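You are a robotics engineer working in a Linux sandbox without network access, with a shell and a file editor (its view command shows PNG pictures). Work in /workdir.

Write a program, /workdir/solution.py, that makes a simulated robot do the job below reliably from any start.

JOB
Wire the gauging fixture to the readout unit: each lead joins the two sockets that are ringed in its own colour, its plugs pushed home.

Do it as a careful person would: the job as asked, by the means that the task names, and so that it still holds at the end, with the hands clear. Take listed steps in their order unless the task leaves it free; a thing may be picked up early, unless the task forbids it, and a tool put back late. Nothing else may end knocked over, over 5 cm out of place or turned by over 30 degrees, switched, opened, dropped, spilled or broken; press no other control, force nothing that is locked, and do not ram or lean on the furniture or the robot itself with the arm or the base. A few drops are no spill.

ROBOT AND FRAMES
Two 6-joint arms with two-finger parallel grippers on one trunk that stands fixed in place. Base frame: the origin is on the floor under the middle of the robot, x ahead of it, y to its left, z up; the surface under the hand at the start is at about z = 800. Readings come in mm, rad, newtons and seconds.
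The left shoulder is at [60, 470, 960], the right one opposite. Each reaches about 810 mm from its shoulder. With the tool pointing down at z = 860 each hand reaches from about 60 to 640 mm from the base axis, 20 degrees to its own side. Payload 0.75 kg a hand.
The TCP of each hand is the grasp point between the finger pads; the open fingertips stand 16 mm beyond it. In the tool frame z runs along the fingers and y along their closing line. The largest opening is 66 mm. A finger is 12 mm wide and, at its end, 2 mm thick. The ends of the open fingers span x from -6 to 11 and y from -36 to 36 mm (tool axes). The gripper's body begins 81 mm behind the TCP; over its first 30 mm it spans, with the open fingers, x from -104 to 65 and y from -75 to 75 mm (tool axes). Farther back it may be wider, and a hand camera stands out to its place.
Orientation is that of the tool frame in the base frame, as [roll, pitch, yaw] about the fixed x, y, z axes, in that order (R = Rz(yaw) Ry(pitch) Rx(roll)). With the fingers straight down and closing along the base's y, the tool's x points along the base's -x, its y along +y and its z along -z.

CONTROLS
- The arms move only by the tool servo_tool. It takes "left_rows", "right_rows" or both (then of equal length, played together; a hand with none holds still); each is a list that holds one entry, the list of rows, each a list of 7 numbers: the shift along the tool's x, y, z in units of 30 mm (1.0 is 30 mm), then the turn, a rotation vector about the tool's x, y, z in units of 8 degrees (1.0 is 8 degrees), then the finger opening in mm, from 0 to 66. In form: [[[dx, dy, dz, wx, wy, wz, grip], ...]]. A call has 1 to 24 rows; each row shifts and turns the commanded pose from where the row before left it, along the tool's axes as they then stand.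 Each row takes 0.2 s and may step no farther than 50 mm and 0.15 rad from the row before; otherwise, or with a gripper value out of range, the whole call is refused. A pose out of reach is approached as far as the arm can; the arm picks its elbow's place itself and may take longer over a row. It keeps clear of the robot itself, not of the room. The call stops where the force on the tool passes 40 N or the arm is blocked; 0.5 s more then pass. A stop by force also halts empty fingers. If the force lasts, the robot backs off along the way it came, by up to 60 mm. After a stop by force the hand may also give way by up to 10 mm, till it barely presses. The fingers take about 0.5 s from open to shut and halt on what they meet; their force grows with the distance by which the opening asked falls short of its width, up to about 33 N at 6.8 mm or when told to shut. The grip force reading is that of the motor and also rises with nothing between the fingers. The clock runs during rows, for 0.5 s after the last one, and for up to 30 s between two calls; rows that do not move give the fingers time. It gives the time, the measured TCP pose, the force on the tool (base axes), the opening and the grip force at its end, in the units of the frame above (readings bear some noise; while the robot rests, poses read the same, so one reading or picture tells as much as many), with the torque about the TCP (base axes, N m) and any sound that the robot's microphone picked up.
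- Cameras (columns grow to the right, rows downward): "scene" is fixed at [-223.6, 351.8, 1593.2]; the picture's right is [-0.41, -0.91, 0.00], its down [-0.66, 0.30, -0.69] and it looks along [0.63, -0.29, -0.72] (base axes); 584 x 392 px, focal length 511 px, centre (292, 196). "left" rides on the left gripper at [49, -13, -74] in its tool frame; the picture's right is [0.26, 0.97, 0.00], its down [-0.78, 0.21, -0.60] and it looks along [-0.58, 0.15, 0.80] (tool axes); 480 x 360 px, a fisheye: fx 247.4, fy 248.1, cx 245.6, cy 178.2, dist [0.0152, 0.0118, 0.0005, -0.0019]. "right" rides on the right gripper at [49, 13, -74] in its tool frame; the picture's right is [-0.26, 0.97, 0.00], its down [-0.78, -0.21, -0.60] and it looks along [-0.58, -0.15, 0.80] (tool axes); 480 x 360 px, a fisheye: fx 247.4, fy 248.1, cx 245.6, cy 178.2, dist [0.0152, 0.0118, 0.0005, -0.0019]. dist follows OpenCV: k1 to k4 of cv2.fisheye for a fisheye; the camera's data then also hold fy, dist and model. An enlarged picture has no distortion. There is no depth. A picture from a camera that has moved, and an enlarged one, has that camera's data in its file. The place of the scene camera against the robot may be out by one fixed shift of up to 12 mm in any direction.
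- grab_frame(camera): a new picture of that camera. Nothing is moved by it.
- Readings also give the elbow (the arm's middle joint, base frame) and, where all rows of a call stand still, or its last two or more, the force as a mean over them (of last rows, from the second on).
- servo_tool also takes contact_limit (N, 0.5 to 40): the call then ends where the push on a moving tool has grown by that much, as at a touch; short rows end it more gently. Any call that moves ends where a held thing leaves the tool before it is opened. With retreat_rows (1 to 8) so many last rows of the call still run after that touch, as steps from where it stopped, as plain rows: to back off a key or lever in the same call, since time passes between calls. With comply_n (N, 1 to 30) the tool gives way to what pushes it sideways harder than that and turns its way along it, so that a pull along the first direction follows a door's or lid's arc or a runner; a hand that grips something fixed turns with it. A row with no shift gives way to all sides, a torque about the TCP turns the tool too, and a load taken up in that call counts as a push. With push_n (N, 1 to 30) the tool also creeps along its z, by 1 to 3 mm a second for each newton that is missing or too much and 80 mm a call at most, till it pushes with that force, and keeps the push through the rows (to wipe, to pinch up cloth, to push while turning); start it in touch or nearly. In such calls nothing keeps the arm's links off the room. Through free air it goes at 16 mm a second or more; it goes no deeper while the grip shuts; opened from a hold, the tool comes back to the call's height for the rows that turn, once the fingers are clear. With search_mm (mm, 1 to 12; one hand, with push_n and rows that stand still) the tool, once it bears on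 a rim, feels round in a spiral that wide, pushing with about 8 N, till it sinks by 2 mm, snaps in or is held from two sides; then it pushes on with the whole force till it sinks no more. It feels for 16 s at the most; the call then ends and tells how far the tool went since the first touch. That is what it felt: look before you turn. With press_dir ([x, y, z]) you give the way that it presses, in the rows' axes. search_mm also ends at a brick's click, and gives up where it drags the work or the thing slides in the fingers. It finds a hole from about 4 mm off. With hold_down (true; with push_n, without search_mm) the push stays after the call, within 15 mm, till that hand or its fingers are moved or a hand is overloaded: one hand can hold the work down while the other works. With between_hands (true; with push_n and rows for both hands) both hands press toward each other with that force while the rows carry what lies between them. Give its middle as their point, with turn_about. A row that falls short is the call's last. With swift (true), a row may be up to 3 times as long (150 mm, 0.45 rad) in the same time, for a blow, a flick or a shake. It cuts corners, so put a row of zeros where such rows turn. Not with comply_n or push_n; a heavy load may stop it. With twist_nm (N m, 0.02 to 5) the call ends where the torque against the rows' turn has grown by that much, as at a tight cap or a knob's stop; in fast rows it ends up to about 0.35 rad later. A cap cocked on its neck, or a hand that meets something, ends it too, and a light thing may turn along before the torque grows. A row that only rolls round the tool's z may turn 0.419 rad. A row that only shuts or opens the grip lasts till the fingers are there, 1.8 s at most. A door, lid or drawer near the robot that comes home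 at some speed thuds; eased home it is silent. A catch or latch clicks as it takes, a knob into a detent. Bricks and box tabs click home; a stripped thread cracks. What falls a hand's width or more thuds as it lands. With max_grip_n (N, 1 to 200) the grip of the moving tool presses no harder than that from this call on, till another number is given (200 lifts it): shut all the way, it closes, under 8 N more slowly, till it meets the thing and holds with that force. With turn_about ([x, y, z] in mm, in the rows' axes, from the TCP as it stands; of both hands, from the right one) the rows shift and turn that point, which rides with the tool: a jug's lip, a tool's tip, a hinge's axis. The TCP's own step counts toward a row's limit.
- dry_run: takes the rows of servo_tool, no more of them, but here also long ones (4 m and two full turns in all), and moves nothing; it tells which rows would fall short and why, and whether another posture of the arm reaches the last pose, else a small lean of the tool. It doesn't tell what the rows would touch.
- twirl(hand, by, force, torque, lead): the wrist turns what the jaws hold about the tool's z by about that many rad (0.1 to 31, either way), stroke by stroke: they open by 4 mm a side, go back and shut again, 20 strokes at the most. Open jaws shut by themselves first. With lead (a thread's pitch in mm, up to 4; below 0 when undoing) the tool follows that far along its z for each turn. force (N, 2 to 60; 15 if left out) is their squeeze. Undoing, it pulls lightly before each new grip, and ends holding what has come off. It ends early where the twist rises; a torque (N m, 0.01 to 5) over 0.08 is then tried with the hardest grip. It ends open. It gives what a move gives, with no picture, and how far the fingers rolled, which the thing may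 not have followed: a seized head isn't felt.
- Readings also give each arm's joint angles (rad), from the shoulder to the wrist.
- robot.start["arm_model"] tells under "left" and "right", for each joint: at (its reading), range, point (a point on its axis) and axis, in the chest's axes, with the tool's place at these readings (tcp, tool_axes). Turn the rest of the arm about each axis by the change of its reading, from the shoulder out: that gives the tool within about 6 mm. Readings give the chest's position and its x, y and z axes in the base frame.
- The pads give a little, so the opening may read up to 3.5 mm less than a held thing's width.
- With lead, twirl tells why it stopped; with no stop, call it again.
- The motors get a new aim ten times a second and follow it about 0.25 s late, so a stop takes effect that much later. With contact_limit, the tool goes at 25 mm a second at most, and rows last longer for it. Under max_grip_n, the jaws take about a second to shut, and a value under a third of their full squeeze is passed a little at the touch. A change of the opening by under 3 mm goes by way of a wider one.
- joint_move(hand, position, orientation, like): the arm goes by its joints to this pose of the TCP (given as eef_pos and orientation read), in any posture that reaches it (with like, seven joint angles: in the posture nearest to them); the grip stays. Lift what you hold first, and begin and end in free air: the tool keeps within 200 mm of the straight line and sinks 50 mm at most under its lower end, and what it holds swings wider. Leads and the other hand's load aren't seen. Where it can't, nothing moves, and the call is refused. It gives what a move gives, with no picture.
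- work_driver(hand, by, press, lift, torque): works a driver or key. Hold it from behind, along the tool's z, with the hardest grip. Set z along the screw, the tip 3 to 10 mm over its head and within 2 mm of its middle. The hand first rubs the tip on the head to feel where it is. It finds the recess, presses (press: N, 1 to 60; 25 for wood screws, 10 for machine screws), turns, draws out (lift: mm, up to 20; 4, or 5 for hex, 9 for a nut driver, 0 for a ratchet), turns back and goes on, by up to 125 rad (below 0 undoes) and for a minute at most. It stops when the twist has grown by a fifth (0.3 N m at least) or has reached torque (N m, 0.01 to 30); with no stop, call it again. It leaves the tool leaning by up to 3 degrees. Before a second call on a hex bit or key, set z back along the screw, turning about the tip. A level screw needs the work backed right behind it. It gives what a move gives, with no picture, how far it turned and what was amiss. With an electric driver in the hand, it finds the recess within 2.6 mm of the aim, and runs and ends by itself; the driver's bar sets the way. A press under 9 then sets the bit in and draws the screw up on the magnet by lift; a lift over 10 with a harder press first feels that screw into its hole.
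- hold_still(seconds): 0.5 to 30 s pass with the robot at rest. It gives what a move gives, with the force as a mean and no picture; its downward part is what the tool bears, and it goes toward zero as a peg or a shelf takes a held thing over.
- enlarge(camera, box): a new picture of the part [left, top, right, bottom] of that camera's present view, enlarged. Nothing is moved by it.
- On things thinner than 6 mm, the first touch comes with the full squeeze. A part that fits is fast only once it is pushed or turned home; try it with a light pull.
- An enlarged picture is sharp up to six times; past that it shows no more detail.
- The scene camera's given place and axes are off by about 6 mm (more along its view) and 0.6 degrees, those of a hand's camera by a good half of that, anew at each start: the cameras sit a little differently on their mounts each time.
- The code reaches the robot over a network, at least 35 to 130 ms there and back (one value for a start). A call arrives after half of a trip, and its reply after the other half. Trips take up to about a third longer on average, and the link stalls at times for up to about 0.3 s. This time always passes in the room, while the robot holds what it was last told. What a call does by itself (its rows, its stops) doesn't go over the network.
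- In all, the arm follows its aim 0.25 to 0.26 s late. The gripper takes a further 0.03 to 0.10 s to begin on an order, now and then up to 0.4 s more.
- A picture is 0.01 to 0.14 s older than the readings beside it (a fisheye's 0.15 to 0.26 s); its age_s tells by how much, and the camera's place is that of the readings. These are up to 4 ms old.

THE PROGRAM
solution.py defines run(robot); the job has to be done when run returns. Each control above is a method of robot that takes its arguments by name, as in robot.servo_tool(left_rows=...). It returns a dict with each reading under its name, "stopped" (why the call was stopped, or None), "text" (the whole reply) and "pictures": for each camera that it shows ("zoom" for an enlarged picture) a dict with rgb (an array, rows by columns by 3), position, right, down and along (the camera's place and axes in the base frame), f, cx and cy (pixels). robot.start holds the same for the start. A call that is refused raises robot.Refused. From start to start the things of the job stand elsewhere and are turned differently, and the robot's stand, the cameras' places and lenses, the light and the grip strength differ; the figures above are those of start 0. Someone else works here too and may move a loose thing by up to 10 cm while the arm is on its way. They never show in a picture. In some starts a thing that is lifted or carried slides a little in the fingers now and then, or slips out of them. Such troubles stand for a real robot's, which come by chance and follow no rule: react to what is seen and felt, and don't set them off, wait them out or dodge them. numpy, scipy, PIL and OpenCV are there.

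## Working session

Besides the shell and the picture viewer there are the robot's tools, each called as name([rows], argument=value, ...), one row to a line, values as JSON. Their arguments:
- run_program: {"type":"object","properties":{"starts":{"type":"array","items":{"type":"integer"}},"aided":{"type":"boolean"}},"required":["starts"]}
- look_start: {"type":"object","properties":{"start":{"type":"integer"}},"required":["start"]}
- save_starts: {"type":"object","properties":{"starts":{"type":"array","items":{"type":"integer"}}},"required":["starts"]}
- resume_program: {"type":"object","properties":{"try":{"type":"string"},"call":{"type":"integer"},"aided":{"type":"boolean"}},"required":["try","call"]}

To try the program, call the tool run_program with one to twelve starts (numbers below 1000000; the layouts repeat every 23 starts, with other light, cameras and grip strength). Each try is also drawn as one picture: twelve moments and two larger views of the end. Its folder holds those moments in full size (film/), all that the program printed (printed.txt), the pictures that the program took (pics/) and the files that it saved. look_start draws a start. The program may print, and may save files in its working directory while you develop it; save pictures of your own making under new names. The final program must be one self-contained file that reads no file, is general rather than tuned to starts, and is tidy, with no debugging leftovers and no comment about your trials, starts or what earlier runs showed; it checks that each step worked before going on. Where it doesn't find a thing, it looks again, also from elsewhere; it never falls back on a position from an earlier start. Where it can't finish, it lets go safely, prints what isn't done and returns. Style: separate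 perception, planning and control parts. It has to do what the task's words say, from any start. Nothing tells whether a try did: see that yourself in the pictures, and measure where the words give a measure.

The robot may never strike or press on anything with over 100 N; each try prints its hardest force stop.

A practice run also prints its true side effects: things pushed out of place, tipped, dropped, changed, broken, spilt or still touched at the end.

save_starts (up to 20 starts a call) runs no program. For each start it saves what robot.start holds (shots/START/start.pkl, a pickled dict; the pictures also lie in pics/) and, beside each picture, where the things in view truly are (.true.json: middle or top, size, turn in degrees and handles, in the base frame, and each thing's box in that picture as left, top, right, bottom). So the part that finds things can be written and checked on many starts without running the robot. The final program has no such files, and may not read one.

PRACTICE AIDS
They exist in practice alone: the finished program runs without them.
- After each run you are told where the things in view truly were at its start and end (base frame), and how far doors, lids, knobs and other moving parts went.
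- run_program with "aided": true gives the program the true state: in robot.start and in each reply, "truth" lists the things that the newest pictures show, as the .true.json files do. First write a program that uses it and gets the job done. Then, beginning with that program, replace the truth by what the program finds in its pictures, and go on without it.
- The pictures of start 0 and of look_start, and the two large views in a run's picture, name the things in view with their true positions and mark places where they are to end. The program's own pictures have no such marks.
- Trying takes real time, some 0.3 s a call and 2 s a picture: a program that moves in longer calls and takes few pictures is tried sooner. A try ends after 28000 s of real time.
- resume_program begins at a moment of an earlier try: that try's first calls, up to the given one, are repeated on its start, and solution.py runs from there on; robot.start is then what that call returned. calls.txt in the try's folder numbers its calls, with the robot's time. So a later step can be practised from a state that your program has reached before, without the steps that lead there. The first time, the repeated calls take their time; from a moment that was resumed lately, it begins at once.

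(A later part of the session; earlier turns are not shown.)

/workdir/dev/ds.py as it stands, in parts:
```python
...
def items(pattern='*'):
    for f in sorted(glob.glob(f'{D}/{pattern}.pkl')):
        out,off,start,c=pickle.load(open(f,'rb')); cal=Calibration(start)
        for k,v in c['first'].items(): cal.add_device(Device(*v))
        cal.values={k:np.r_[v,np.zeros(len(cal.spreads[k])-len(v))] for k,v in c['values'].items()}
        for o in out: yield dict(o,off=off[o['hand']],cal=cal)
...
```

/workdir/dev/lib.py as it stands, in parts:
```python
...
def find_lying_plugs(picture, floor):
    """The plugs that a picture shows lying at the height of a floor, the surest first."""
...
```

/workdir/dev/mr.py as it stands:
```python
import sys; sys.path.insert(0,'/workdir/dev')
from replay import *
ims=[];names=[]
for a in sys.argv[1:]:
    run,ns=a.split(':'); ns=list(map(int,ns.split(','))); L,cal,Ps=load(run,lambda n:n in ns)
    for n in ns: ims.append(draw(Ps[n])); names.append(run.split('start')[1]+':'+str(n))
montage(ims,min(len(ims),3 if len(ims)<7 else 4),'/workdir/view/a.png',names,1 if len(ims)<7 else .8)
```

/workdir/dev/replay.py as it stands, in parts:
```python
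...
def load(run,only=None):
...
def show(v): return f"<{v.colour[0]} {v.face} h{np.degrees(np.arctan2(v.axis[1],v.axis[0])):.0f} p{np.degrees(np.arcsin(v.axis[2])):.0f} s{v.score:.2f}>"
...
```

```bash
cd /workdir && python dev/mr.py 031_start510:199,211,214,316,318,342 && cat dev/replay.py
```

```text
import sys; sys.path.insert(0,'/workdir/dev')
from lib import *; from rec import read; from cal1 import pictures; from m import montage; import pickle,glob,time
np.set_printoptions(precision=1,suppress=True,linewidth=200)
def load(run,only=None):
    run=sorted(glob.glob(f'/workdir/runs/{run}*'))[0]
    L=read(run+'/log.pkl',decode=False); cal=Calibration(L[0][3]); c=pickle.load(open(run+'/cal.pkl','rb'))
    for k,v in c['first'].items(): cal.add_device(Device(*v))
    cal.values={k:np.r_[v,np.zeros(len(cal.spreads[k])-len(v))] for k,v in c["values"].items()}
    keep=[]
    for e in L:
        if e[1] in('grab_frame','enlarge'):
            if only is not None and not only(e[0]): continue
            for p in e[3]['pictures'].values(): p['rgb']=cv2.imdecode(p['rgb'],1)
        keep.append(e)
    for p in L[0][3]['pictures'].values(): p['rgb']=cv2.imdecode(p['rgb'],1)
    return L,cal,{P.n:P for P in pictures(keep,cal)}
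def draw(P,plugs=(),mask=True):
    im=P.rgb[:,:,::-1].copy()
    if mask: cv2.drawContours(im,cv2.findContours((P.clear<.5).astype(np.uint8),cv2.RETR_LIST,cv2.CHAIN_APPROX_SIMPLE)[0],-1,(255,0,255),1)
    for p in plugs:
        for q in outline_pixels(P,p,outline_marks(P.eye,p,False)): cv2.circle(im,tuple(np.rint(np.clip(q,-99,999)).astype(int)),1,(0,0,0),-1)
    return im
def show(v): return f"<{v.colour[0]} {v.face} h{np.degrees(np.arctan2(v.axis[1],v.axis[0])):.0f} p{np.degrees(np.arcsin(v.axis[2])):.0f} s{v.score:.2f}>"
if __name__=='__main__':
    ns=list(map(int,sys.argv[2:])); L,cal,Ps=load(sys.argv[1],lambda n:n in ns)
    montage([draw(Ps[n]) for n in ns],min(len(ns),3 if len(ns)<7 else 4),'/workdir/view/a.png',ns,1 if len(ns)<7 else .8)
```

View /workdir/view/a.png

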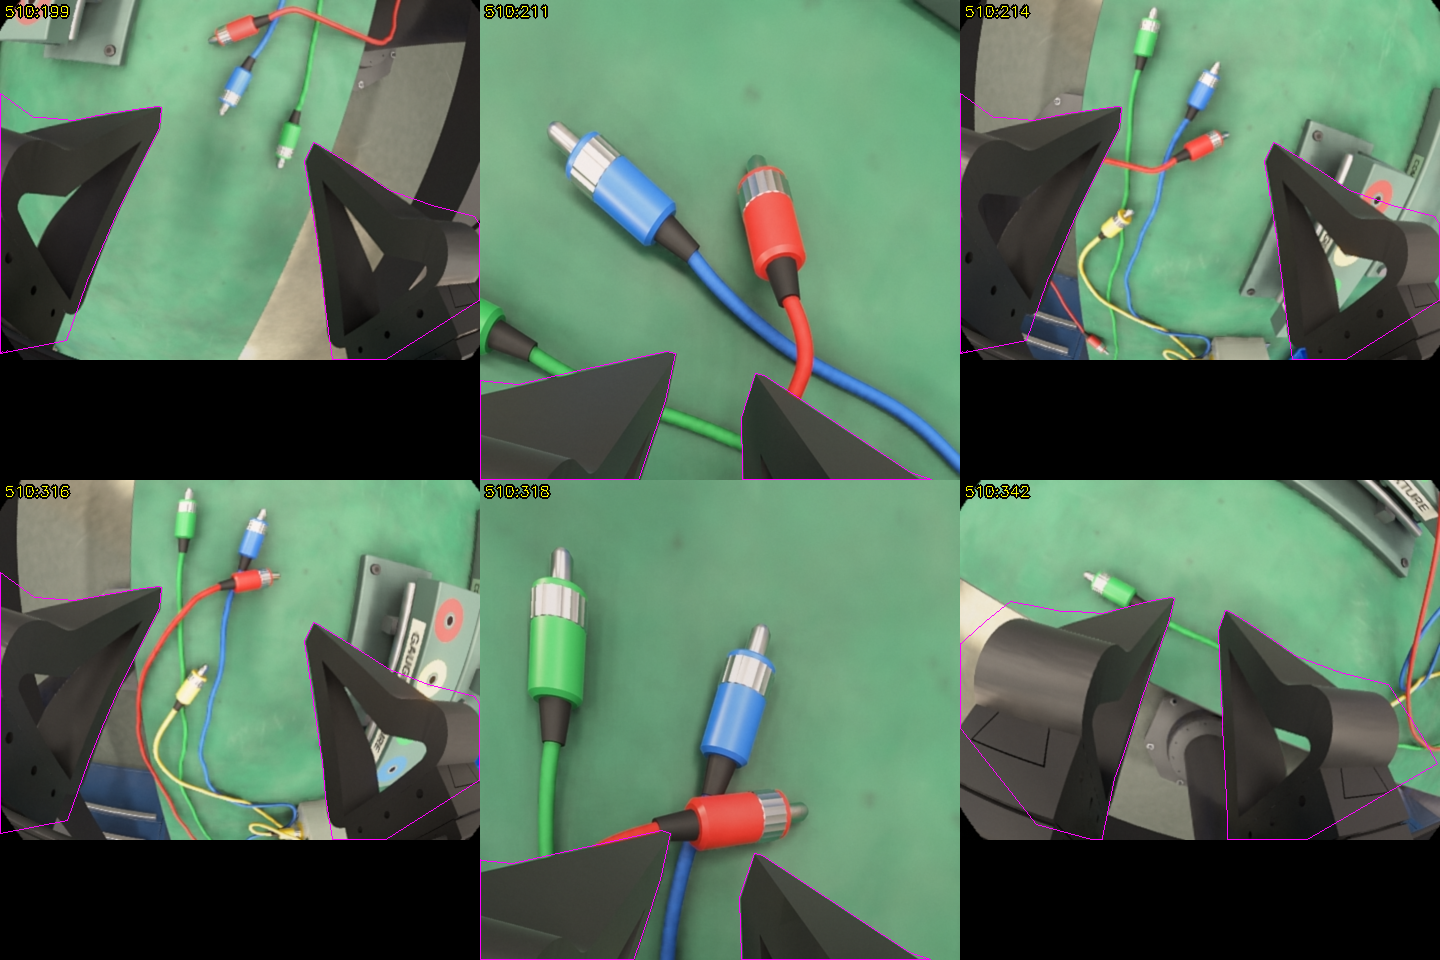

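```bash
cd /workdir && python dev/mr.py 031_start487:134,142,144,172,222,241,264,271,280,285,296,303 && cat src/24_plugs.py
```

```text
# ---------------------------------------------------------------- plugs

def plug_points(eye, face, axis, along, radius, turn):
    """Points on plugs; `turn` runs round each plug from the side that faces the eye."""
    face, axis = face[..., None, :], axis[..., None, :]
    side = unit(np.cross(axis, eye - face))
    near = np.cross(side, axis)
    out = np.cos(turn)[:, None] * near + np.sin(turn)[:, None] * side
    return face + along[:, None] * axis + radius[:, None] * out


def plug_samples(picture, face, axis, along, radius, degrees):
    """A picture's shades at all combinations of these places on each plug."""
    pattern = grid(along, radius, np.radians(degrees)).T
    return picture.sample(plug_points(picture.eye, face, axis, *pattern), picture.shades)


def blackness(shades):
    """High for dark grey, lower for what is light or, like a shadow on the mat, coloured."""
    return -shades[..., 2] - 1.5 * norm(shades[..., :2])


def plug_likeness(picture, face, axis):
    """Scores plug poses, whatever the colour, by how pin, band, barrel and boot stand out."""
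    look = functools.partial(plug_samples, picture, face, axis)
    flanks = look([-4, -9, -15, -22], [PLUG_RADIUS + 3], [-90, 90])
    shoulders, beside_pin = look([-31, -35], [7.0], [-90, 90]), look([5, 8], [6.0], [-90, 90])
    ground = np.median(np.concatenate([flanks, shoulders, beside_pin], -2), -2, keepdims=True)

    def unlike(shades):
        change = shades - ground
        return norm(change[..., :2]) + 0.3 * np.maximum(change[..., 2], 0)

    def metallic(shades):
        return unlike(shades) * np.clip(1.6 - 3 * norm(shades[..., :2]), 0.3, 1)

    def lowest(values, share):
        return np.sort(values, -1)[..., :round(share * values.shape[-1])].mean(-1)

    pin, band = look([3, 6], [2.5], [-20, 20]), look([-3.5, -7], [PLUG_RADIUS], [-40, 0, 40])
    barrel = look([-12, -18, -23.5], [PLUG_RADIUS], [-50, -20, 20, 50])
    boot, cable = look([-29.5, -32, -34], [3.0], [-25, 25]), look([-40], [-3, -1, 1, 3], [90])
    black, plain = blackness(boot).mean(-1), lowest(unlike(flanks), 0.6)
    cues = np.stack([(lowest(metallic(pin), 0.75) - lowest(unlike(beside_pin), 0.75)) / 0.1,
                     (lowest(metallic(band), 0.67) - plain) / 0.15,
                     (lowest(unlike(barrel), 0.85) - plain) / 0.06,
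                     (black + lowest(-blackness(barrel), 0.5)) / 1.0,
                     (black - np.median(blackness(shoulders), -1)) / 0.8,
                     (black - blackness(cable).mean(-1)) / 0.6], -1).clip(0)
    clear = np.concatenate([pin, band, barrel, boot], -2)[..., 3].mean(-1) > 0.85
    return clear * np.prod(cues / (1 + cues), -1) ** (1 / 3)


def plug_colour(picture, face, axis):
    """The colour of a barrel, judged against its metal band."""
    look = functools.partial(plug_samples, picture, face, axis)
    barrel = look([-13, -18, -23], [PLUG_RADIUS], np.arange(-60, 61, 20))
    band = look([-5.3], [PLUG_RADIUS], [-30, 0, 30])
    return name_tint(barrel.mean(0)[:2] - 0.5 * np.median(band, 0)[:2])


def outline_marks(eye, plug, held):
    """Marks on the borders of a plug's parts that show well from the eye.

    Each is: along, radius, turn (degrees), a step along and a step outward that lead into the
    part, and whether that part is the black boot. Fingers shade a held plug's flanks.
    """
    ahead = (eye - plug.face) @ plug.axis
    rim = np.degrees(np.arccos(PLUG_RADIUS / norm(np.cross(eye - plug.face, plug.axis))))
    arc = np.arange(-60, 61, 15)
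    flanks = [-1.2, -9.6] if held else [-1.2, *np.arange(-23.5, -10, 2.2)]
    marks = [(s, PLUG_RADIUS, d, 0, -1, 0) for s in flanks for d in (-rim, rim)]
    marks += [(-25.4, 5.9, d, 0.7, -0.7, 0) for d in (-rim, rim)]
    marks += [(-0.35, 6.1, d, -0.7, -0.7, 0) for d in (-rim, rim)]
    marks += [(s, 4 + 0.17 * (s - BARREL_END), d, 0, -1, 1) for s in (-28, -31, -34) for d in (-rim, rim)]
    marks += [(0, 5.7, d, -1, 0, 0) for d in (arc[1:-1] if ahead < 0 else (-135, -120, 120, 135))]
    marks += [(COLLAR_END, 6.6, d, 1, 0, 0) for d in arc]
    marks += [(BAND_END, 6.6, d, -1, 0, 0) for d in arc]
    marks += [(BARREL_END, 5.3 if ahead > BARREL_END else 4.0, d, 1, 0, 0) for d in arc[1:-1]]
    marks += [(BOOT_END, 2.3 if ahead > BOOT_END else 2.0, d, -1, 0, 0) for d in (-25, 0, 25)]
    return np.array(marks, float).T


def outline_pixels(picture, plug, marks, inward=0):
    along, radius = marks[0] + inward * marks[3], marks[1] + inward * marks[4]
    return picture.project(plug_points(picture.eye, plug.face, plug.axis, along, radius, np.radians(marks[2])))


def outline_paint(picture, pixels, colour, black):
    """How much of a plug's colour the pixels show, or of the boot's where `black` says so."""
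    return np.where(black, -0.6 * picture.read(pixels, picture.brightness), picture.read(pixels, picture.paint[colour]))


def outline_edges(picture, plug, marks, reach):
    """The edges near a plug's outline: pixels, inward normals, pixels per mm, validity."""
    edge = outline_pixels(picture, plug, marks)
    normals = unit(outline_pixels(picture, plug, marks, 1) - edge)
    scale = picture.focal[0] / norm(plug.face - picture.eye)
    span = max(reach * scale, 1.5) + 1.5
    steps = np.linspace(-span, span, 2 * int(2 * span) + 1)
    pixels = edge[:, None] + steps[:, None] * normals[:, None]
    profile = outline_paint(picture, pixels, plug.colour, marks[5][:, None])
    rise = profile[:, 4:] - profile[:, :-4]
    index = (rise * (1 - 0.4 * (steps[2:-2] / span) ** 2)).argmax(1)
    offset = steps[2] + peak_offset(rise, index) * (steps[1] - steps[0])
    valid = (rise.max(1) > 6) & (index > 0) & (index < rise.shape[1] - 1) & picture.inside(edge, span)
    return edge + offset[:, None] * normals, normals, scale, valid


def fit_plug(picture, start, expected, up, spreads, held=False):
    """Fits a plug's outline to a picture, beginning at `start`.

    `spreads` tell how far it may be from `expected`: along its axis, sideways and toward `up`
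    (mm), and turned sideways and upward (rad). The score is the share of edges that fit.
    """
    side = unit(np.cross(up, expected.axis))
    basis = np.array([expected.axis, side, np.cross(expected.axis, side)])
    middle, spreads = BARREL_END / 2, np.array(spreads, float)

    def plug_of(values):
        axis = unit(expected.axis + np.tan(values[3:]) @ basis[1:])
        return Plug(start.colour, expected.at(middle) + values[:3] @ basis - middle * axis, axis)

    def misfits(values):
        return ((outline_pixels(picture, plug_of(values), marks) - edges) * normals).sum(1)

    turned = basis @ start.axis
    values = np.r_[basis @ (start.at(middle) - expected.at(middle)), np.arctan2(turned[1:], turned[0])]
    for reach in (1.6, 1.2, 0.8, 0.5):
        marks = outline_marks(picture.eye, plug_of(values), held)
        edges, normals, scale, valid = outline_edges(picture, plug_of(values), marks, reach)
        noise = 0.3 + 0.07 * scale
        for _ in range(3):
            base = misfits(values)
            slopes = np.array([(misfits(values + step) - base) * 1e3 for step in np.eye(5) * 1e-3]).T
            weights = valid / (1 + (base / (0.4 + 0.4 * reach * scale)) ** 2) ** 2 / noise ** 2
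            normal = slopes.T @ (slopes * weights[:, None]) + np.diag(spreads ** -2)
            values = values - np.linalg.solve(normal, slopes.T @ (weights * base) + values / spreads ** 2)
    plug = plug_of(values)
    plug.score = float(np.mean(valid & (np.abs(misfits(values)) < 0.5 + 0.25 * scale)))
    return plug


def fit_lying_plug(picture, face, axis):
    """The plug that fits best on the table near a guess, if any does."""
    def paint(inward):
        points = plug_points(picture.eye, faces, axes, *(marks[:2] + inward * marks[3:5]), np.radians(marks[2]))
        return outline_paint(picture, picture.project(points), best.colour, marks[5])

    best = Plug(plug_colour(picture, face, axis), face, axis)
    marks = outline_marks(picture.eye, best, held=False)
    trials = grid(np.arange(-3.6, 4, 1.2), np.arange(-3.6, 4, 1.2), np.arange(-0.21, 0.25, 0.07))
    axes = level(np.arctan2(axis[1], axis[0]) + trials[:, 2])
    faces = best.at(GRIP_AT) + trials[:, :2] @ [axis, np.cross(UP, axis)] - GRIP_AT * axes
    rise = paint(0.9) - paint(-0.9)
    for trial in np.argsort(-(rise / (np.abs(rise) + 12)).mean(1))[:2]:
        start = Plug(best.colour, faces[trial], axes[trial])
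        best = max(best, fit_plug(picture, start, start, UP, [5, 5, 0.4, 0.3, 0.02]), key=lambda plug: plug.score)
    return best if best.score > 0.42 and plug_colour(picture, best.face, best.axis) == best.colour else None


def plug_with_boot(picture, place):
    """The plug that has its boot near a dark spot on the table, if any has."""
    trials = grid([-2, 0, 2], [-2, 0, 2], np.arange(0, 2 * np.pi, 0.09))
    axes = level(trials[:, 2])
    faces = place + trials * [1, 1, 0] - BOOT_MIDDLE * axes
    likeness, best = plug_likeness(picture, faces, axes), None
    for _ in range(3):
        likeliest = likeness.argmax()
        if likeness[likeliest] < 0.2 or best and best.score > 0.7:
            break
        plugs = best, fit_lying_plug(picture, faces[likeliest], axes[likeliest])
        best = max(filter(None, plugs), key=lambda plug: plug.score, default=None)
        likeness[axes @ axes[likeliest] > np.cos(0.15)] = 0
    return best


def find_lying_plugs(picture, floor):
    """The plugs that a picture shows lying at the height of a floor, the surest first."""
    places, shades, clear = picture.top_view(floor + PLUG_RADIUS)
    disc = cv2.getStructuringElement(cv2.MORPH_ELLIPSE, (11, 11))
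    dark = cv2.morphologyEx(blackness(shades), cv2.MORPH_TOPHAT, disc)
    spots = peaks(cv2.GaussianBlur(dark * clear, (0, 0), 1.2), 0.25, 5)[:80]
    plugs = [plug_with_boot(picture, place) for place in places[tuple(spots.T)]]
    plugs = sorted(filter(None, plugs), key=lambda plug: -plug.score)
    return [plug for k, plug in enumerate(plugs)
            if all(norm(plug.at(GRIP_AT) - other.at(GRIP_AT)) > 10 for other in plugs[:k])]


def trace_cable(picture, plug, floor, length=200):
    """Follows a lying plug's cable: a point for each mm, and how much of the cable shows there."""
    def tints(points):
        return picture.sample(points, picture.shades)[..., :3] * [1, 1, 0.25]

    def likeness(points, headings):
        across = np.multiply.outer([-1, 0, 1], level(headings + np.pi / 2))
        return np.exp(-(norm(tints(points + across) - own).min(0) / spread) ** 2)

    start, heading = np.r_[plug.at(BOOT_END)[:2], floor + 1.5 * CABLE_RADIUS], np.arctan2(*-plug.axis[1::-1])
    beside = tints(start + grid(np.arange(3, 14), [-9, -1, 0, 1, 9]) @ level(heading + np.array([0, np.pi / 2])))
    own, ground = np.median(beside.reshape(-1, 5, 3)[:, 1:4], (0, 1)), np.median(beside[::5], 0)
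    spread = 0.55 * norm(own - ground) + 0.01
    paths, headings, scores = start[None, None], np.array([[heading]]), np.zeros(1)
    bends = np.linspace(-0.24, 0.24, 7)
    for _ in range(length // 5):
        parents, bend = np.repeat(np.arange(len(paths)), len(bends)), np.tile(bends, len(paths))
        ways = headings[parents, -1] + bend
        steps = paths[parents, -1:] + np.arange(1, 6)[:, None] * level(ways)[:, None]
        gains = scores[parents] + likeness(steps, ways[:, None]).mean(1) - 4 * bend ** 2
        best = np.argsort(-gains)
        cells = np.rint(np.c_[steps[best, -1, :2], ways[best] / 0.08])
        best = best[np.sort(np.unique(cells, axis=0, return_index=True)[1])[:300]]
        paths, scores = np.hstack([paths[parents[best]], steps[best]]), gains[best]
        headings = np.c_[headings[parents[best]], np.repeat(ways[best, None], 5, 1)]
    return paths[0], likeness(paths[0], headings[0])


def leads_on_top(picture, plug, floor):
    """The colours of the leads that lie across a plug's cable near the plug."""
    points, likeness = trace_cable(picture, plug, floor)
    shades = picture.sample(points, picture.shades)
    shown = np.flatnonzero(np.convolve(likeness > 0.4, np.ones(3), "same") == 3)
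    colours = set()
    for before, after in zip(np.r_[-1, shown], shown):
        gap = shades[before + 1:after]
        if 3 < len(gap) < 40 and gap[:, 3].min() > 0.5 and likeness[before + 1:after].min() < 0.1:
            colours.add(name_tint(gap[len(gap) // 2, :2]))
    return colours - {plug.colour}


def leads_beside(picture, plug):
    """The colours of the leads that lie where the fingers would close on a plug."""
    def shades_at(offsets):
        return plug_samples(picture, plug.face, plug.axis, np.arange(-24, -7), offsets, [-90, 90])

    mat = np.median(shades_at(np.arange(9, 30)), 0)
    names = [name_tint(shade[:2] - 0.3 * mat[:2]) for shade in shades_at(np.arange(8.5, 14))
             if shade[3] > 0.5 and shade[2] > mat[2] - 0.1 and norm(shade[:2] - mat[:2]) > 0.1]
    return {colour for colour in COLOURS if names.count(colour) > 20} - {plug.colour}


def find_held_plug(picture, tool, expected):
    """The plug between the fingers, in the tool frame; it may have slid or swung there."""
    trials = grid(np.arange(-12, 12.1, 2), [-2, 0, 2], np.radians(np.arange(-32, 33, 8)))
    best = expected
    for slide, rise, swing in trials[np.argsort(norm(trials * [1, 1.5, 15]))]:
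        axis = rot([0, swing, 0]) @ unit(expected.axis * [1, 0, 1])
        middle = expected.at(BARREL_END / 2) * [1, 0, 1] - rise * UP
        start = Plug(expected.colour, middle + (slide - BARREL_END / 2) * axis, axis).moved(tool)
        plug = fit_plug(picture, start, start, -tool[:3, 2], [5, 2, 4, 0.05, 0.3], held=True)
        if best is expected or plug.score > best.score:
            best = plug.moved(inverse(tool))
        if best.score > 0.8:
            break
    return best


def find_socketed_plug(picture, device, colour):
    """The plug of that colour as it fits best in line with its socket."""
    home = Plug(colour, device.socket(colour), device.inward)
    starts = [Plug(colour, home.at(-gap), home.axis) for gap in np.arange(0, 10, 1.5)]
    plugs = [fit_plug(picture, start, start, picture.eye - home.face, [5, 1.5, 0.3, 0.05, 0.02])
             for start in starts]
    return max(plugs, key=lambda plug: plug.score)


# ---------------------------------------------------------------- fingers

def sight_fingers(shots, mount, width):
    """Finds the fingers' outline: they alone stay dark through all of one hand's pictures.

    Gives points on the fingers and, for each, the normal of the plane of sight that holds it.
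    """
    picture = Picture(dict(shots[0], rgb=np.max([shot["rgb"] for shot in shots], 0)), mount)
    light = np.log(picture.brightness + 20)
    points, ahead, outward = [], [], []
    for side in (-1, 1):
        corners = finger_corners(width, side)[:2].reshape(-1, 3)
        pixels = picture.project(corners)
        hull = cv2.convexHull(pixels.astype(np.float32), returnPoints=False)[:, 0]
        for a, b in zip(hull, np.roll(hull, -1)):
            line = corners[b] - corners[a]
            if min(a, b) < 4 and norm(line) > 5:
                normal = unit(pixels[b] - pixels[a]) @ [[0, -1], [1, 0]]
                for share in np.linspace(0.08, 0.92, 14):
                    if (corners[a] + share * line)[2] > -8:
                        points.append(corners[a] + share * line)
                        ahead.append(points[-1] + unit(line))
                        outward.append(normal * np.sign(normal @ (pixels[a] - pixels.mean(0))))
    points, ahead, outward = np.array(points), np.array(ahead), np.array(outward)

    shift = np.zeros(3)
    for step, count in ((1.5, 8), (0.5, 4)):
        steps = np.arange(-count, count + 1) * step
        shifts = shift + grid(steps, steps, steps * 1.4) @ picture.pose[:3, :3].T
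        pixels = picture.project(points + shifts[:, None])
        gap = outward * step * 3.5
        rise = picture.read(pixels + gap, light) - picture.read(pixels - gap, light)
        shift = shifts[(np.clip(rise, -0.5, 0.6) * picture.inside(pixels, 9)).sum(1).argmax()]

    pixels, steps = picture.project(points + shift), np.arange(-6, 6.1, 0.5)
    profile = picture.read(pixels[:, None] + steps[:, None] * outward[:, None], picture.brightness)
    rise = profile[:, 4:] - profile[:, :-4]
    found = (rise.max(1) > 15) & picture.inside(pixels, 8)
    edges = pixels + (steps[2] + 0.5 * peak_offset(rise, rise.argmax(1)))[:, None] * outward
    along = edges + picture.project(ahead + shift) - pixels
    return points[found], unit(np.cross(picture.rays(edges), picture.rays(along)))[found]
```

View /workdir/view/a.png

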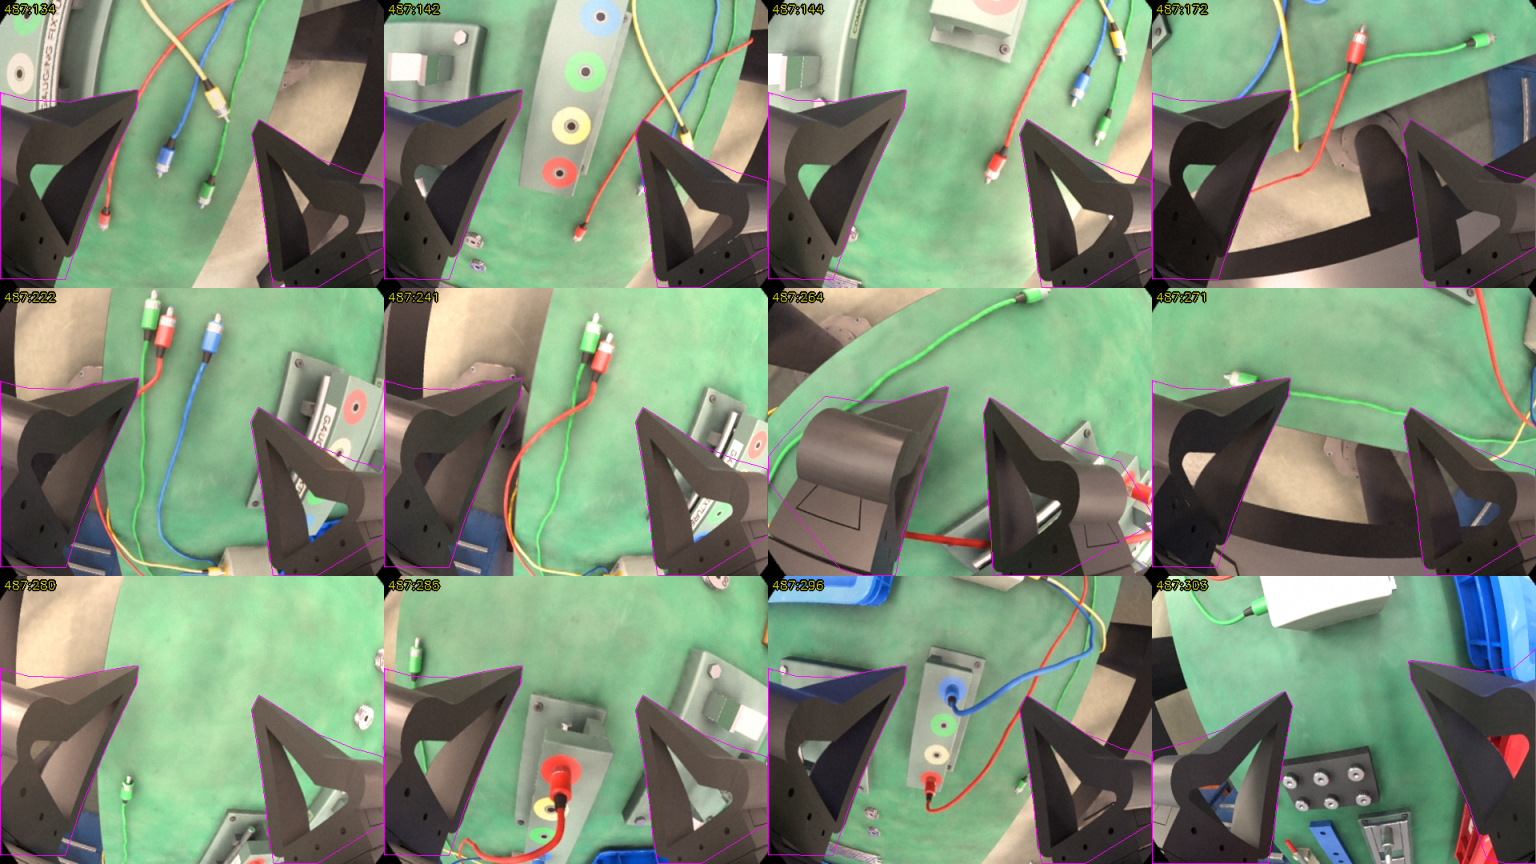

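```bash
cd /workdir && cat dev/pl3.py; cat dev/pl6.py; cat dev/ed.py; sed -n 1,60p src/10_geometry.py; grep -n "class Plug" -A22 src/*.py | head -40
```

```text
import sys; sys.path.insert(0,'/workdir/dev')
from ds import *
from multiprocessing import Pool
cv2.setNumThreads(1)
def work(o):
    P=picture(o); t=time.process_time(); F=find_lying_plugs(P,o['z']); t=time.process_time()-t
    pl=Planner(o['cal']); pl.plugged={('fixture' if p[2]>850 else 'readout',c) for c,p,_ in o['truth'] if p[2]>820}
    F=[f for f in F if pl.is_loose(f,P.eye)]; T=true_plugs(o,P); rows=[]; used=set(); tag=(o['run'].replace('_start','/'),o['n'],'z' if P.dist is None else 'r')
    for p in T:
        m=[f for f in F if f.colour==p.colour and norm(f.at(-14.)-p.at(-14.))<12 and abs(f.axis@p.axis)>.8]
        if m: used.add(id(m[0])); rows.append(('hit',tag,p.colour,m[0].score,np.degrees(np.arccos(min(1,abs(m[0].axis@p.axis)))),m[0],p.visible))
        elif p.visible: rows.append(('miss',tag,p.colour,0,0,p,True))
    rows+=[('bad',tag,f.colour,f.score,0,f,True) for f in F if id(f) not in used]
    return rows,t
if __name__=='__main__':
    O=list(items(sys.argv[2] if len(sys.argv)>2 else '*'))[::int(sys.argv[1])]
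    with Pool(2) as pool: R=pool.map(work,O,4)
    rows=[r for x,_ in R for r in x]; pickle.dump(rows,open('/tmp/pl3.pkl','wb')); np.set_printoptions(precision=2)
    for z in 'rz':
        for c in COLOURS:
            h=[r for r in rows if r[0]=='hit' and r[2]==c and r[1][2]==z]; m=[r for r in rows if r[0]=='miss' and r[2]==c and r[1][2]==z]
            print(z,c,len(h),'miss',len(m),'score',np.percentile([r[3] for r in h],[3,15,50]),'deg',np.percentile([r[4] for r in h],[50,90,100]).round(1),'bad',np.round(sorted([r[3] for r in rows if r[0]=='bad' and r[2]==c and r[1][2]==z])[::-1][:8],2))
    print(len(O),'pictures',np.mean([t for _,t in R]).round(2),'s')
"""recall against plugs seen surely in other pictures of the same phase: pl6.py TAG"""
import sys; sys.path.insert(0,'/workdir/dev')
from ds import *
from multiprocessing import Pool
cv2.setNumThreads(1)
def work(o):
    P=picture(o); t=time.process_time(); F=find_lying_plugs(P,o['z']); t=time.process_time()-t
    pl=Planner(o['cal']); return [f for f in F if pl.is_loose(f,P.eye)],t
def phases(run):
    return [int(l.split()[0]) for l in open(f'/workdir/runs/{run}/my.txt') if any(k in l for k in (' take ',' pinch ',' put_down '))]
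if __name__=='__main__':
    O=list(items('02[356]*')); tag=sys.argv[1]
    if not os.path.exists(f'/tmp/pl6_{tag}.pkl') or tag=='new':
        with Pool(2) as pool: R=pool.map(work,O,4)
        pickle.dump(R,open(f'/tmp/pl6_{tag}.pkl','wb'))
    R=pickle.load(open(f'/tmp/pl6_{tag}.pkl','rb')); B=pickle.load(open('/tmp/pl6_base.pkl','rb'))
    sure={}; ph={}
    for o,(F,_),(G,_) in zip(O,R,B):
        o['ph']=(o['run'],np.searchsorted(ph.setdefault(o['run'],phases(o['run'])),o['n']))
        sure.setdefault(o['ph'],[]).extend(f for f in G if f.score>.75)
    hit={c:0 for c in COLOURS}; miss=[]; odd=[]
    same=lambda a,b:a.colour==b.colour and norm(a.at(-14.)-b.at(-14.))<9 and a.axis@b.axis>.9
    for o,(F,_) in zip(O,R):
        P=picture(o); T=[]
        for p in sorted(sure[o['ph']],key=lambda p:-p.score):
            if not any(same(p,q) for q in T): T.append(p)
        for p in T:
            pts=p.at(np.array([5,-5,-15,-25,-36.]))
            if P.sample(pts,P.clear).min()>.99 and P.inside(P.project(pts),6).all() and norm(p.face-P.eye)<1.6*(P.eye[2]-806):
                if any(same(f,p) for f in F): hit[p.colour]+=1
                else: miss.append(f"{o['run'][:3]}/{o['run'][9:]}:{o['n']}{p.colour[0]}")
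        odd+=[f"{o['run'][:3]}/{o['run'][9:]}:{o['n']}{f.colour[0]}{f.score:.2f}" for f in F if not any(same(f,p) for p in T)]
    print(hit,len(miss),'miss',*miss); print(len(odd),'odd',np.mean([t for _,t in R]).round(2),'s'); pickle.dump(odd,open(f'/tmp/odd_{tag}.pkl','wb'))
def sub(path,a,b):
    path='/workdir/src/'+path; s=open(path).read(); assert s.count(a)==1,(path,a,s.count(a)); open(path,'w').write(s.replace(a,b))
def span(path,a,b,new):
    path='/workdir/src/'+path; s=open(path).read(); i=s.index(a); j=s.index(b,i) if b else len(s); open(path,'w').write(s[:i]+new+s[j:])
"""Wires the gauging fixture to the readout unit with the four coloured leads.

The hand cameras find the ringed sockets, and the same sightings calibrate the arms. Then each
plug is found, picked up with its pin in view of the camera, measured in the fingers, lined up
with the socket of its colour, pushed home and checked.

Parts: geometry, perception, calibration, planning, control and the job. Units: mm, rad, N.
"""
import functools
import itertools
from dataclasses import dataclass, field

import cv2
import numpy as np
from scipy.optimize import least_squares, linear_sum_assignment
from scipy.spatial.transform import Rotation

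# ======================================================================================
# Geometry
# ======================================================================================

HANDS = ("left", "right")
COLOURS = ("red", "yellow", "green", "blue")
UP = np.array([0.0, 0.0, 1.0])
TABLE_Z = 800.0

# A plug along its axis, measured from the face that meets the socket; the pin points to plus.
PLUG_RADIUS = 6.5
PIN_LENGTH = 9.0
COLLAR_END, BAND_END, BARREL_END, BOOT_END = -1.8, -8.8, -26.0, -36.0
GRIP_AT, BOOT_MIDDLE = -16.0, -31.0
LEAD_LENGTH, CABLE_RADIUS = 500.0, 2.0

# Cross sections of a finger in the tool frame: z, the span in x, the span in y from its pad.
FINGER = ((15.7, (-2.5, 7.5), (0, 1.7)), (-20, (-15.2, 14.7), (3.5, 17.7)),
          (-35, (-20, 22), (5, 23)), (-46, (-25, 29), (7, 26)), (-66, (-26, 29), (7, 26)))

FINGERTIP = np.array([2.5, 0.0, 15.7])

# The rest of the hand as boxes in the tool frame: rail, camera, its bracket, motor and wrist.
HAND_BOXES = (((-18, -76, -105), (30, 76, -78)), ((45, -32, -100), (68, 32, -72)),
              ((-112, -22, -140), (-62, 22, -100)), ((-40, -40, -240), (40, 40, -105)))
CAMERA_PLACE, VIEW_ANGLE = np.array([49.0, 0.0, -74.0]), np.radians(13)

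RING_RADIUS, SOCKET_PITCH = 14.0, 40.0
SOCKET_HEIGHT = {"fixture": 67.0, "readout": 29.5}

# Each device as boxes about the middle of its sockets; the large ones stand for what is behind and beside it.
DEVICE_BOXES = {
    "fixture": (((-17, -82, -67), (31, 82, 0)), ((-33, -92, -67), (48, 92, -59)),
                ((110, -130, -67), (400, 300, 90)), ((-300, 330, -67), (400, 900, 20))),
    "readout": (((0, -88, -30), (70, 88, 37.5)), ((110, -400, -30), (400, 140, 50)),
                ((-300, -900, -30), (400, -360, 60)))}


def other_of(pair, one):
    return next(other for other in pair if other != one)


def unit(v):
src/10_geometry.py:221:class Plug:
src/10_geometry.py-222-    """A plug by the middle of its front face and the way that its pin points."""
src/10_geometry.py-223-
src/10_geometry.py-224-    colour: str
src/10_geometry.py-225-    face: np.ndarray
src/10_geometry.py-226-    axis: np.ndarray
src/10_geometry.py-227-    score: float = 0.0
src/10_geometry.py-228-
src/10_geometry.py-229-    def at(self, along):
src/10_geometry.py-230-        return self.face + np.multiply.outer(along, self.axis)
src/10_geometry.py-231-
src/10_geometry.py-232-    def moved(self, pose):
src/10_geometry.py-233-        return Plug(self.colour, apply(pose, self.face), pose[:3, :3] @ self.axis, self.score)
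src/10_geometry.py-234-
src/10_geometry.py-235-
```

```bash
cd /workdir && cat > dev/t1.py <<'E'
from replay import *
import lib
cases={'031_start510':[199,201,211,212,214,216,217,221,223,228,235,247,316,318,274,276],'031_start487':[409,416,436,447,466,331,335]}
for run,ns in cases.items():
    L,cal,Ps=load(run,lambda n:n in ns)
    for n in ns:
        if n not in Ps: continue
        P=Ps[n]; print(run[-3:],n,P.eye,*[show(p) for p in find_lying_plugs(P,cal.table_z)])
E
cd dev && OMP_NUM_THREADS=1 python t1.py; cd ..; python dev/mr.py 031_start487:331,335,409,415,447,466 ; grep -n '' runs/031_start510/my.txt | sed -n '/^[0-9]*:37[0-9] /,/^[0-9]*:386 /p' | cut -c1-200
```

```text
510 199 [413.3 343.  979.1] <b [410.3 356.9 807.2] h76 p1 s0.93> <g [360.4 384.3 806.6] h91 p0 s0.80> <r [427.6 315.4 806.9] h39 p-1 s0.61>
510 201 [532.5 102.8 979.9] <r [426.4 318.3 806.7] h13 p-1 s0.59> <b [408.9 356.7 806.8] h79 p0 s0.56>
510 211 [360.7 313.2 951.3] <b [409.8 356.3 806.4] h77 p-1 s0.95>
510 212 [360.6 313.2 951.3] <b [409.8 356.7 807.5] h77 p2 s0.82> <g [360.5 384.1 806.2] h90 p-1 s0.80>
510 214 [395.3 347.1 979.9] <b [409.9 357.3 807.2] h77 p1 s0.92> <g [361.  384.6 806.8] h89 p1 s0.87> <y [367.9 235.9 807. ] h55 p1 s0.71> <r [427.5 315.9 806.8] h41 p-1 s0.67>
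510 216 [371.1 282.1 953. ] <b [410.2 356.4 806.7] h77 p-0 s0.90>
510 217 [371.1 282.1 953. ] <y [368.2 236.9 807. ] h55 p2 s0.76> <g [360.1 383.6 806.4] h92 p-1 s0.74> <b [410.  356.3 806.7] h77 p-1 s0.74>
510 221 [394.9 437.2 980.5] <b [410.3 357.2 806.7] h76 p-1 s0.93> <g [360.9 384.8 806.7] h89 p0 s0.91> <y [367.9 234.8 807.1] h55 p1 s0.71> <r [426.9 314.5 806.5] h45 p-2 s0.50>
510 223 [374.3 278.3 950.2] <b [410.1 356.5 806.6] h77 p-0 s0.87>
510 228 [392.6 526.2 981.3] <g [360.9 384.9 806.8] h89 p-0 s0.86> <b [410.4 357.4 806.8] h76 p-0 s0.83> <r [407.7 286.5 806.8] h-121 p-1 s0.43>
510 235 [367.8 285.5 951.7] <b [410.  356.6 806.7] h77 p-0 s0.92>
510 247 [368.  302.7 951.5] <b [410.  356.7 806.6] h76 p-0 s0.95>
510 316 [392.  327.  977.1] <g [361.7 368.4 806.7] h89 p0 s0.84> <b [410.2 356.9 807. ] h76 p0 s0.79> <r [422.1 319.9 806.4] h15 p-1 s0.75> <y [375.2 243.8 806.3] h57 p-3 s0.74>
510 318 [387.  296.4 951. ] <g [362.  368.4 806.6] h88 p-0 s0.89> <b [410.5 357.  806.5] h76 p-0 s0.85>
510 274 [277.   33.2 943.2] <r [350.2  14.9 808.5] h-27 p4 s0.56>
510 276 [290.3  31.7 948.1] <r [350.1  14.9 807.5] h-28 p2 s0.56>
487 409 [410.   53.1 942.5] <y [483.4  59.9 807.3] h52 p-1 s0.44>
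487 416 [408.2  37.4 945.3]
487 436 [405.4  62.7 946.5]
487 447 [439.5  49.4 954. ] <y [483.9  59.8 807. ] h45 p-2 s0.48>
487 466 [422.6  54.7 948.2] <y [483.7  60.7 807. ] h50 p-0 s0.52>
487 331 [439.5 175.  947.3] <r [449.7 162.  807. ] h67 p-1 s0.50>
487 335 [439.7 171.1 949.5] <y [473.7 228.2 806.9] h73 p0 s0.62>
187:371 845.1 note_plugs -> [] 
188:374 856.5 note_plugs -> [] 
189:376 859.2 note_plugs -> [] 
190:378 862.5 note_plugs -> [] 
191:384 882.5 settle -> 5.67 [ 1.7 -2.3  5.5]
192:384 882.5 pull_out SETBACK the fingers did not get beside the plug
193:384 882.5 lay_anew SETBACK the fingers did not get beside the plug
194:386 888.0 note_plugs -> [<g [362.3 368.7 807. ] h87 p1 s0.92> <y [374.7 276.1 807.2] h73 p2 s0.72>] 
```

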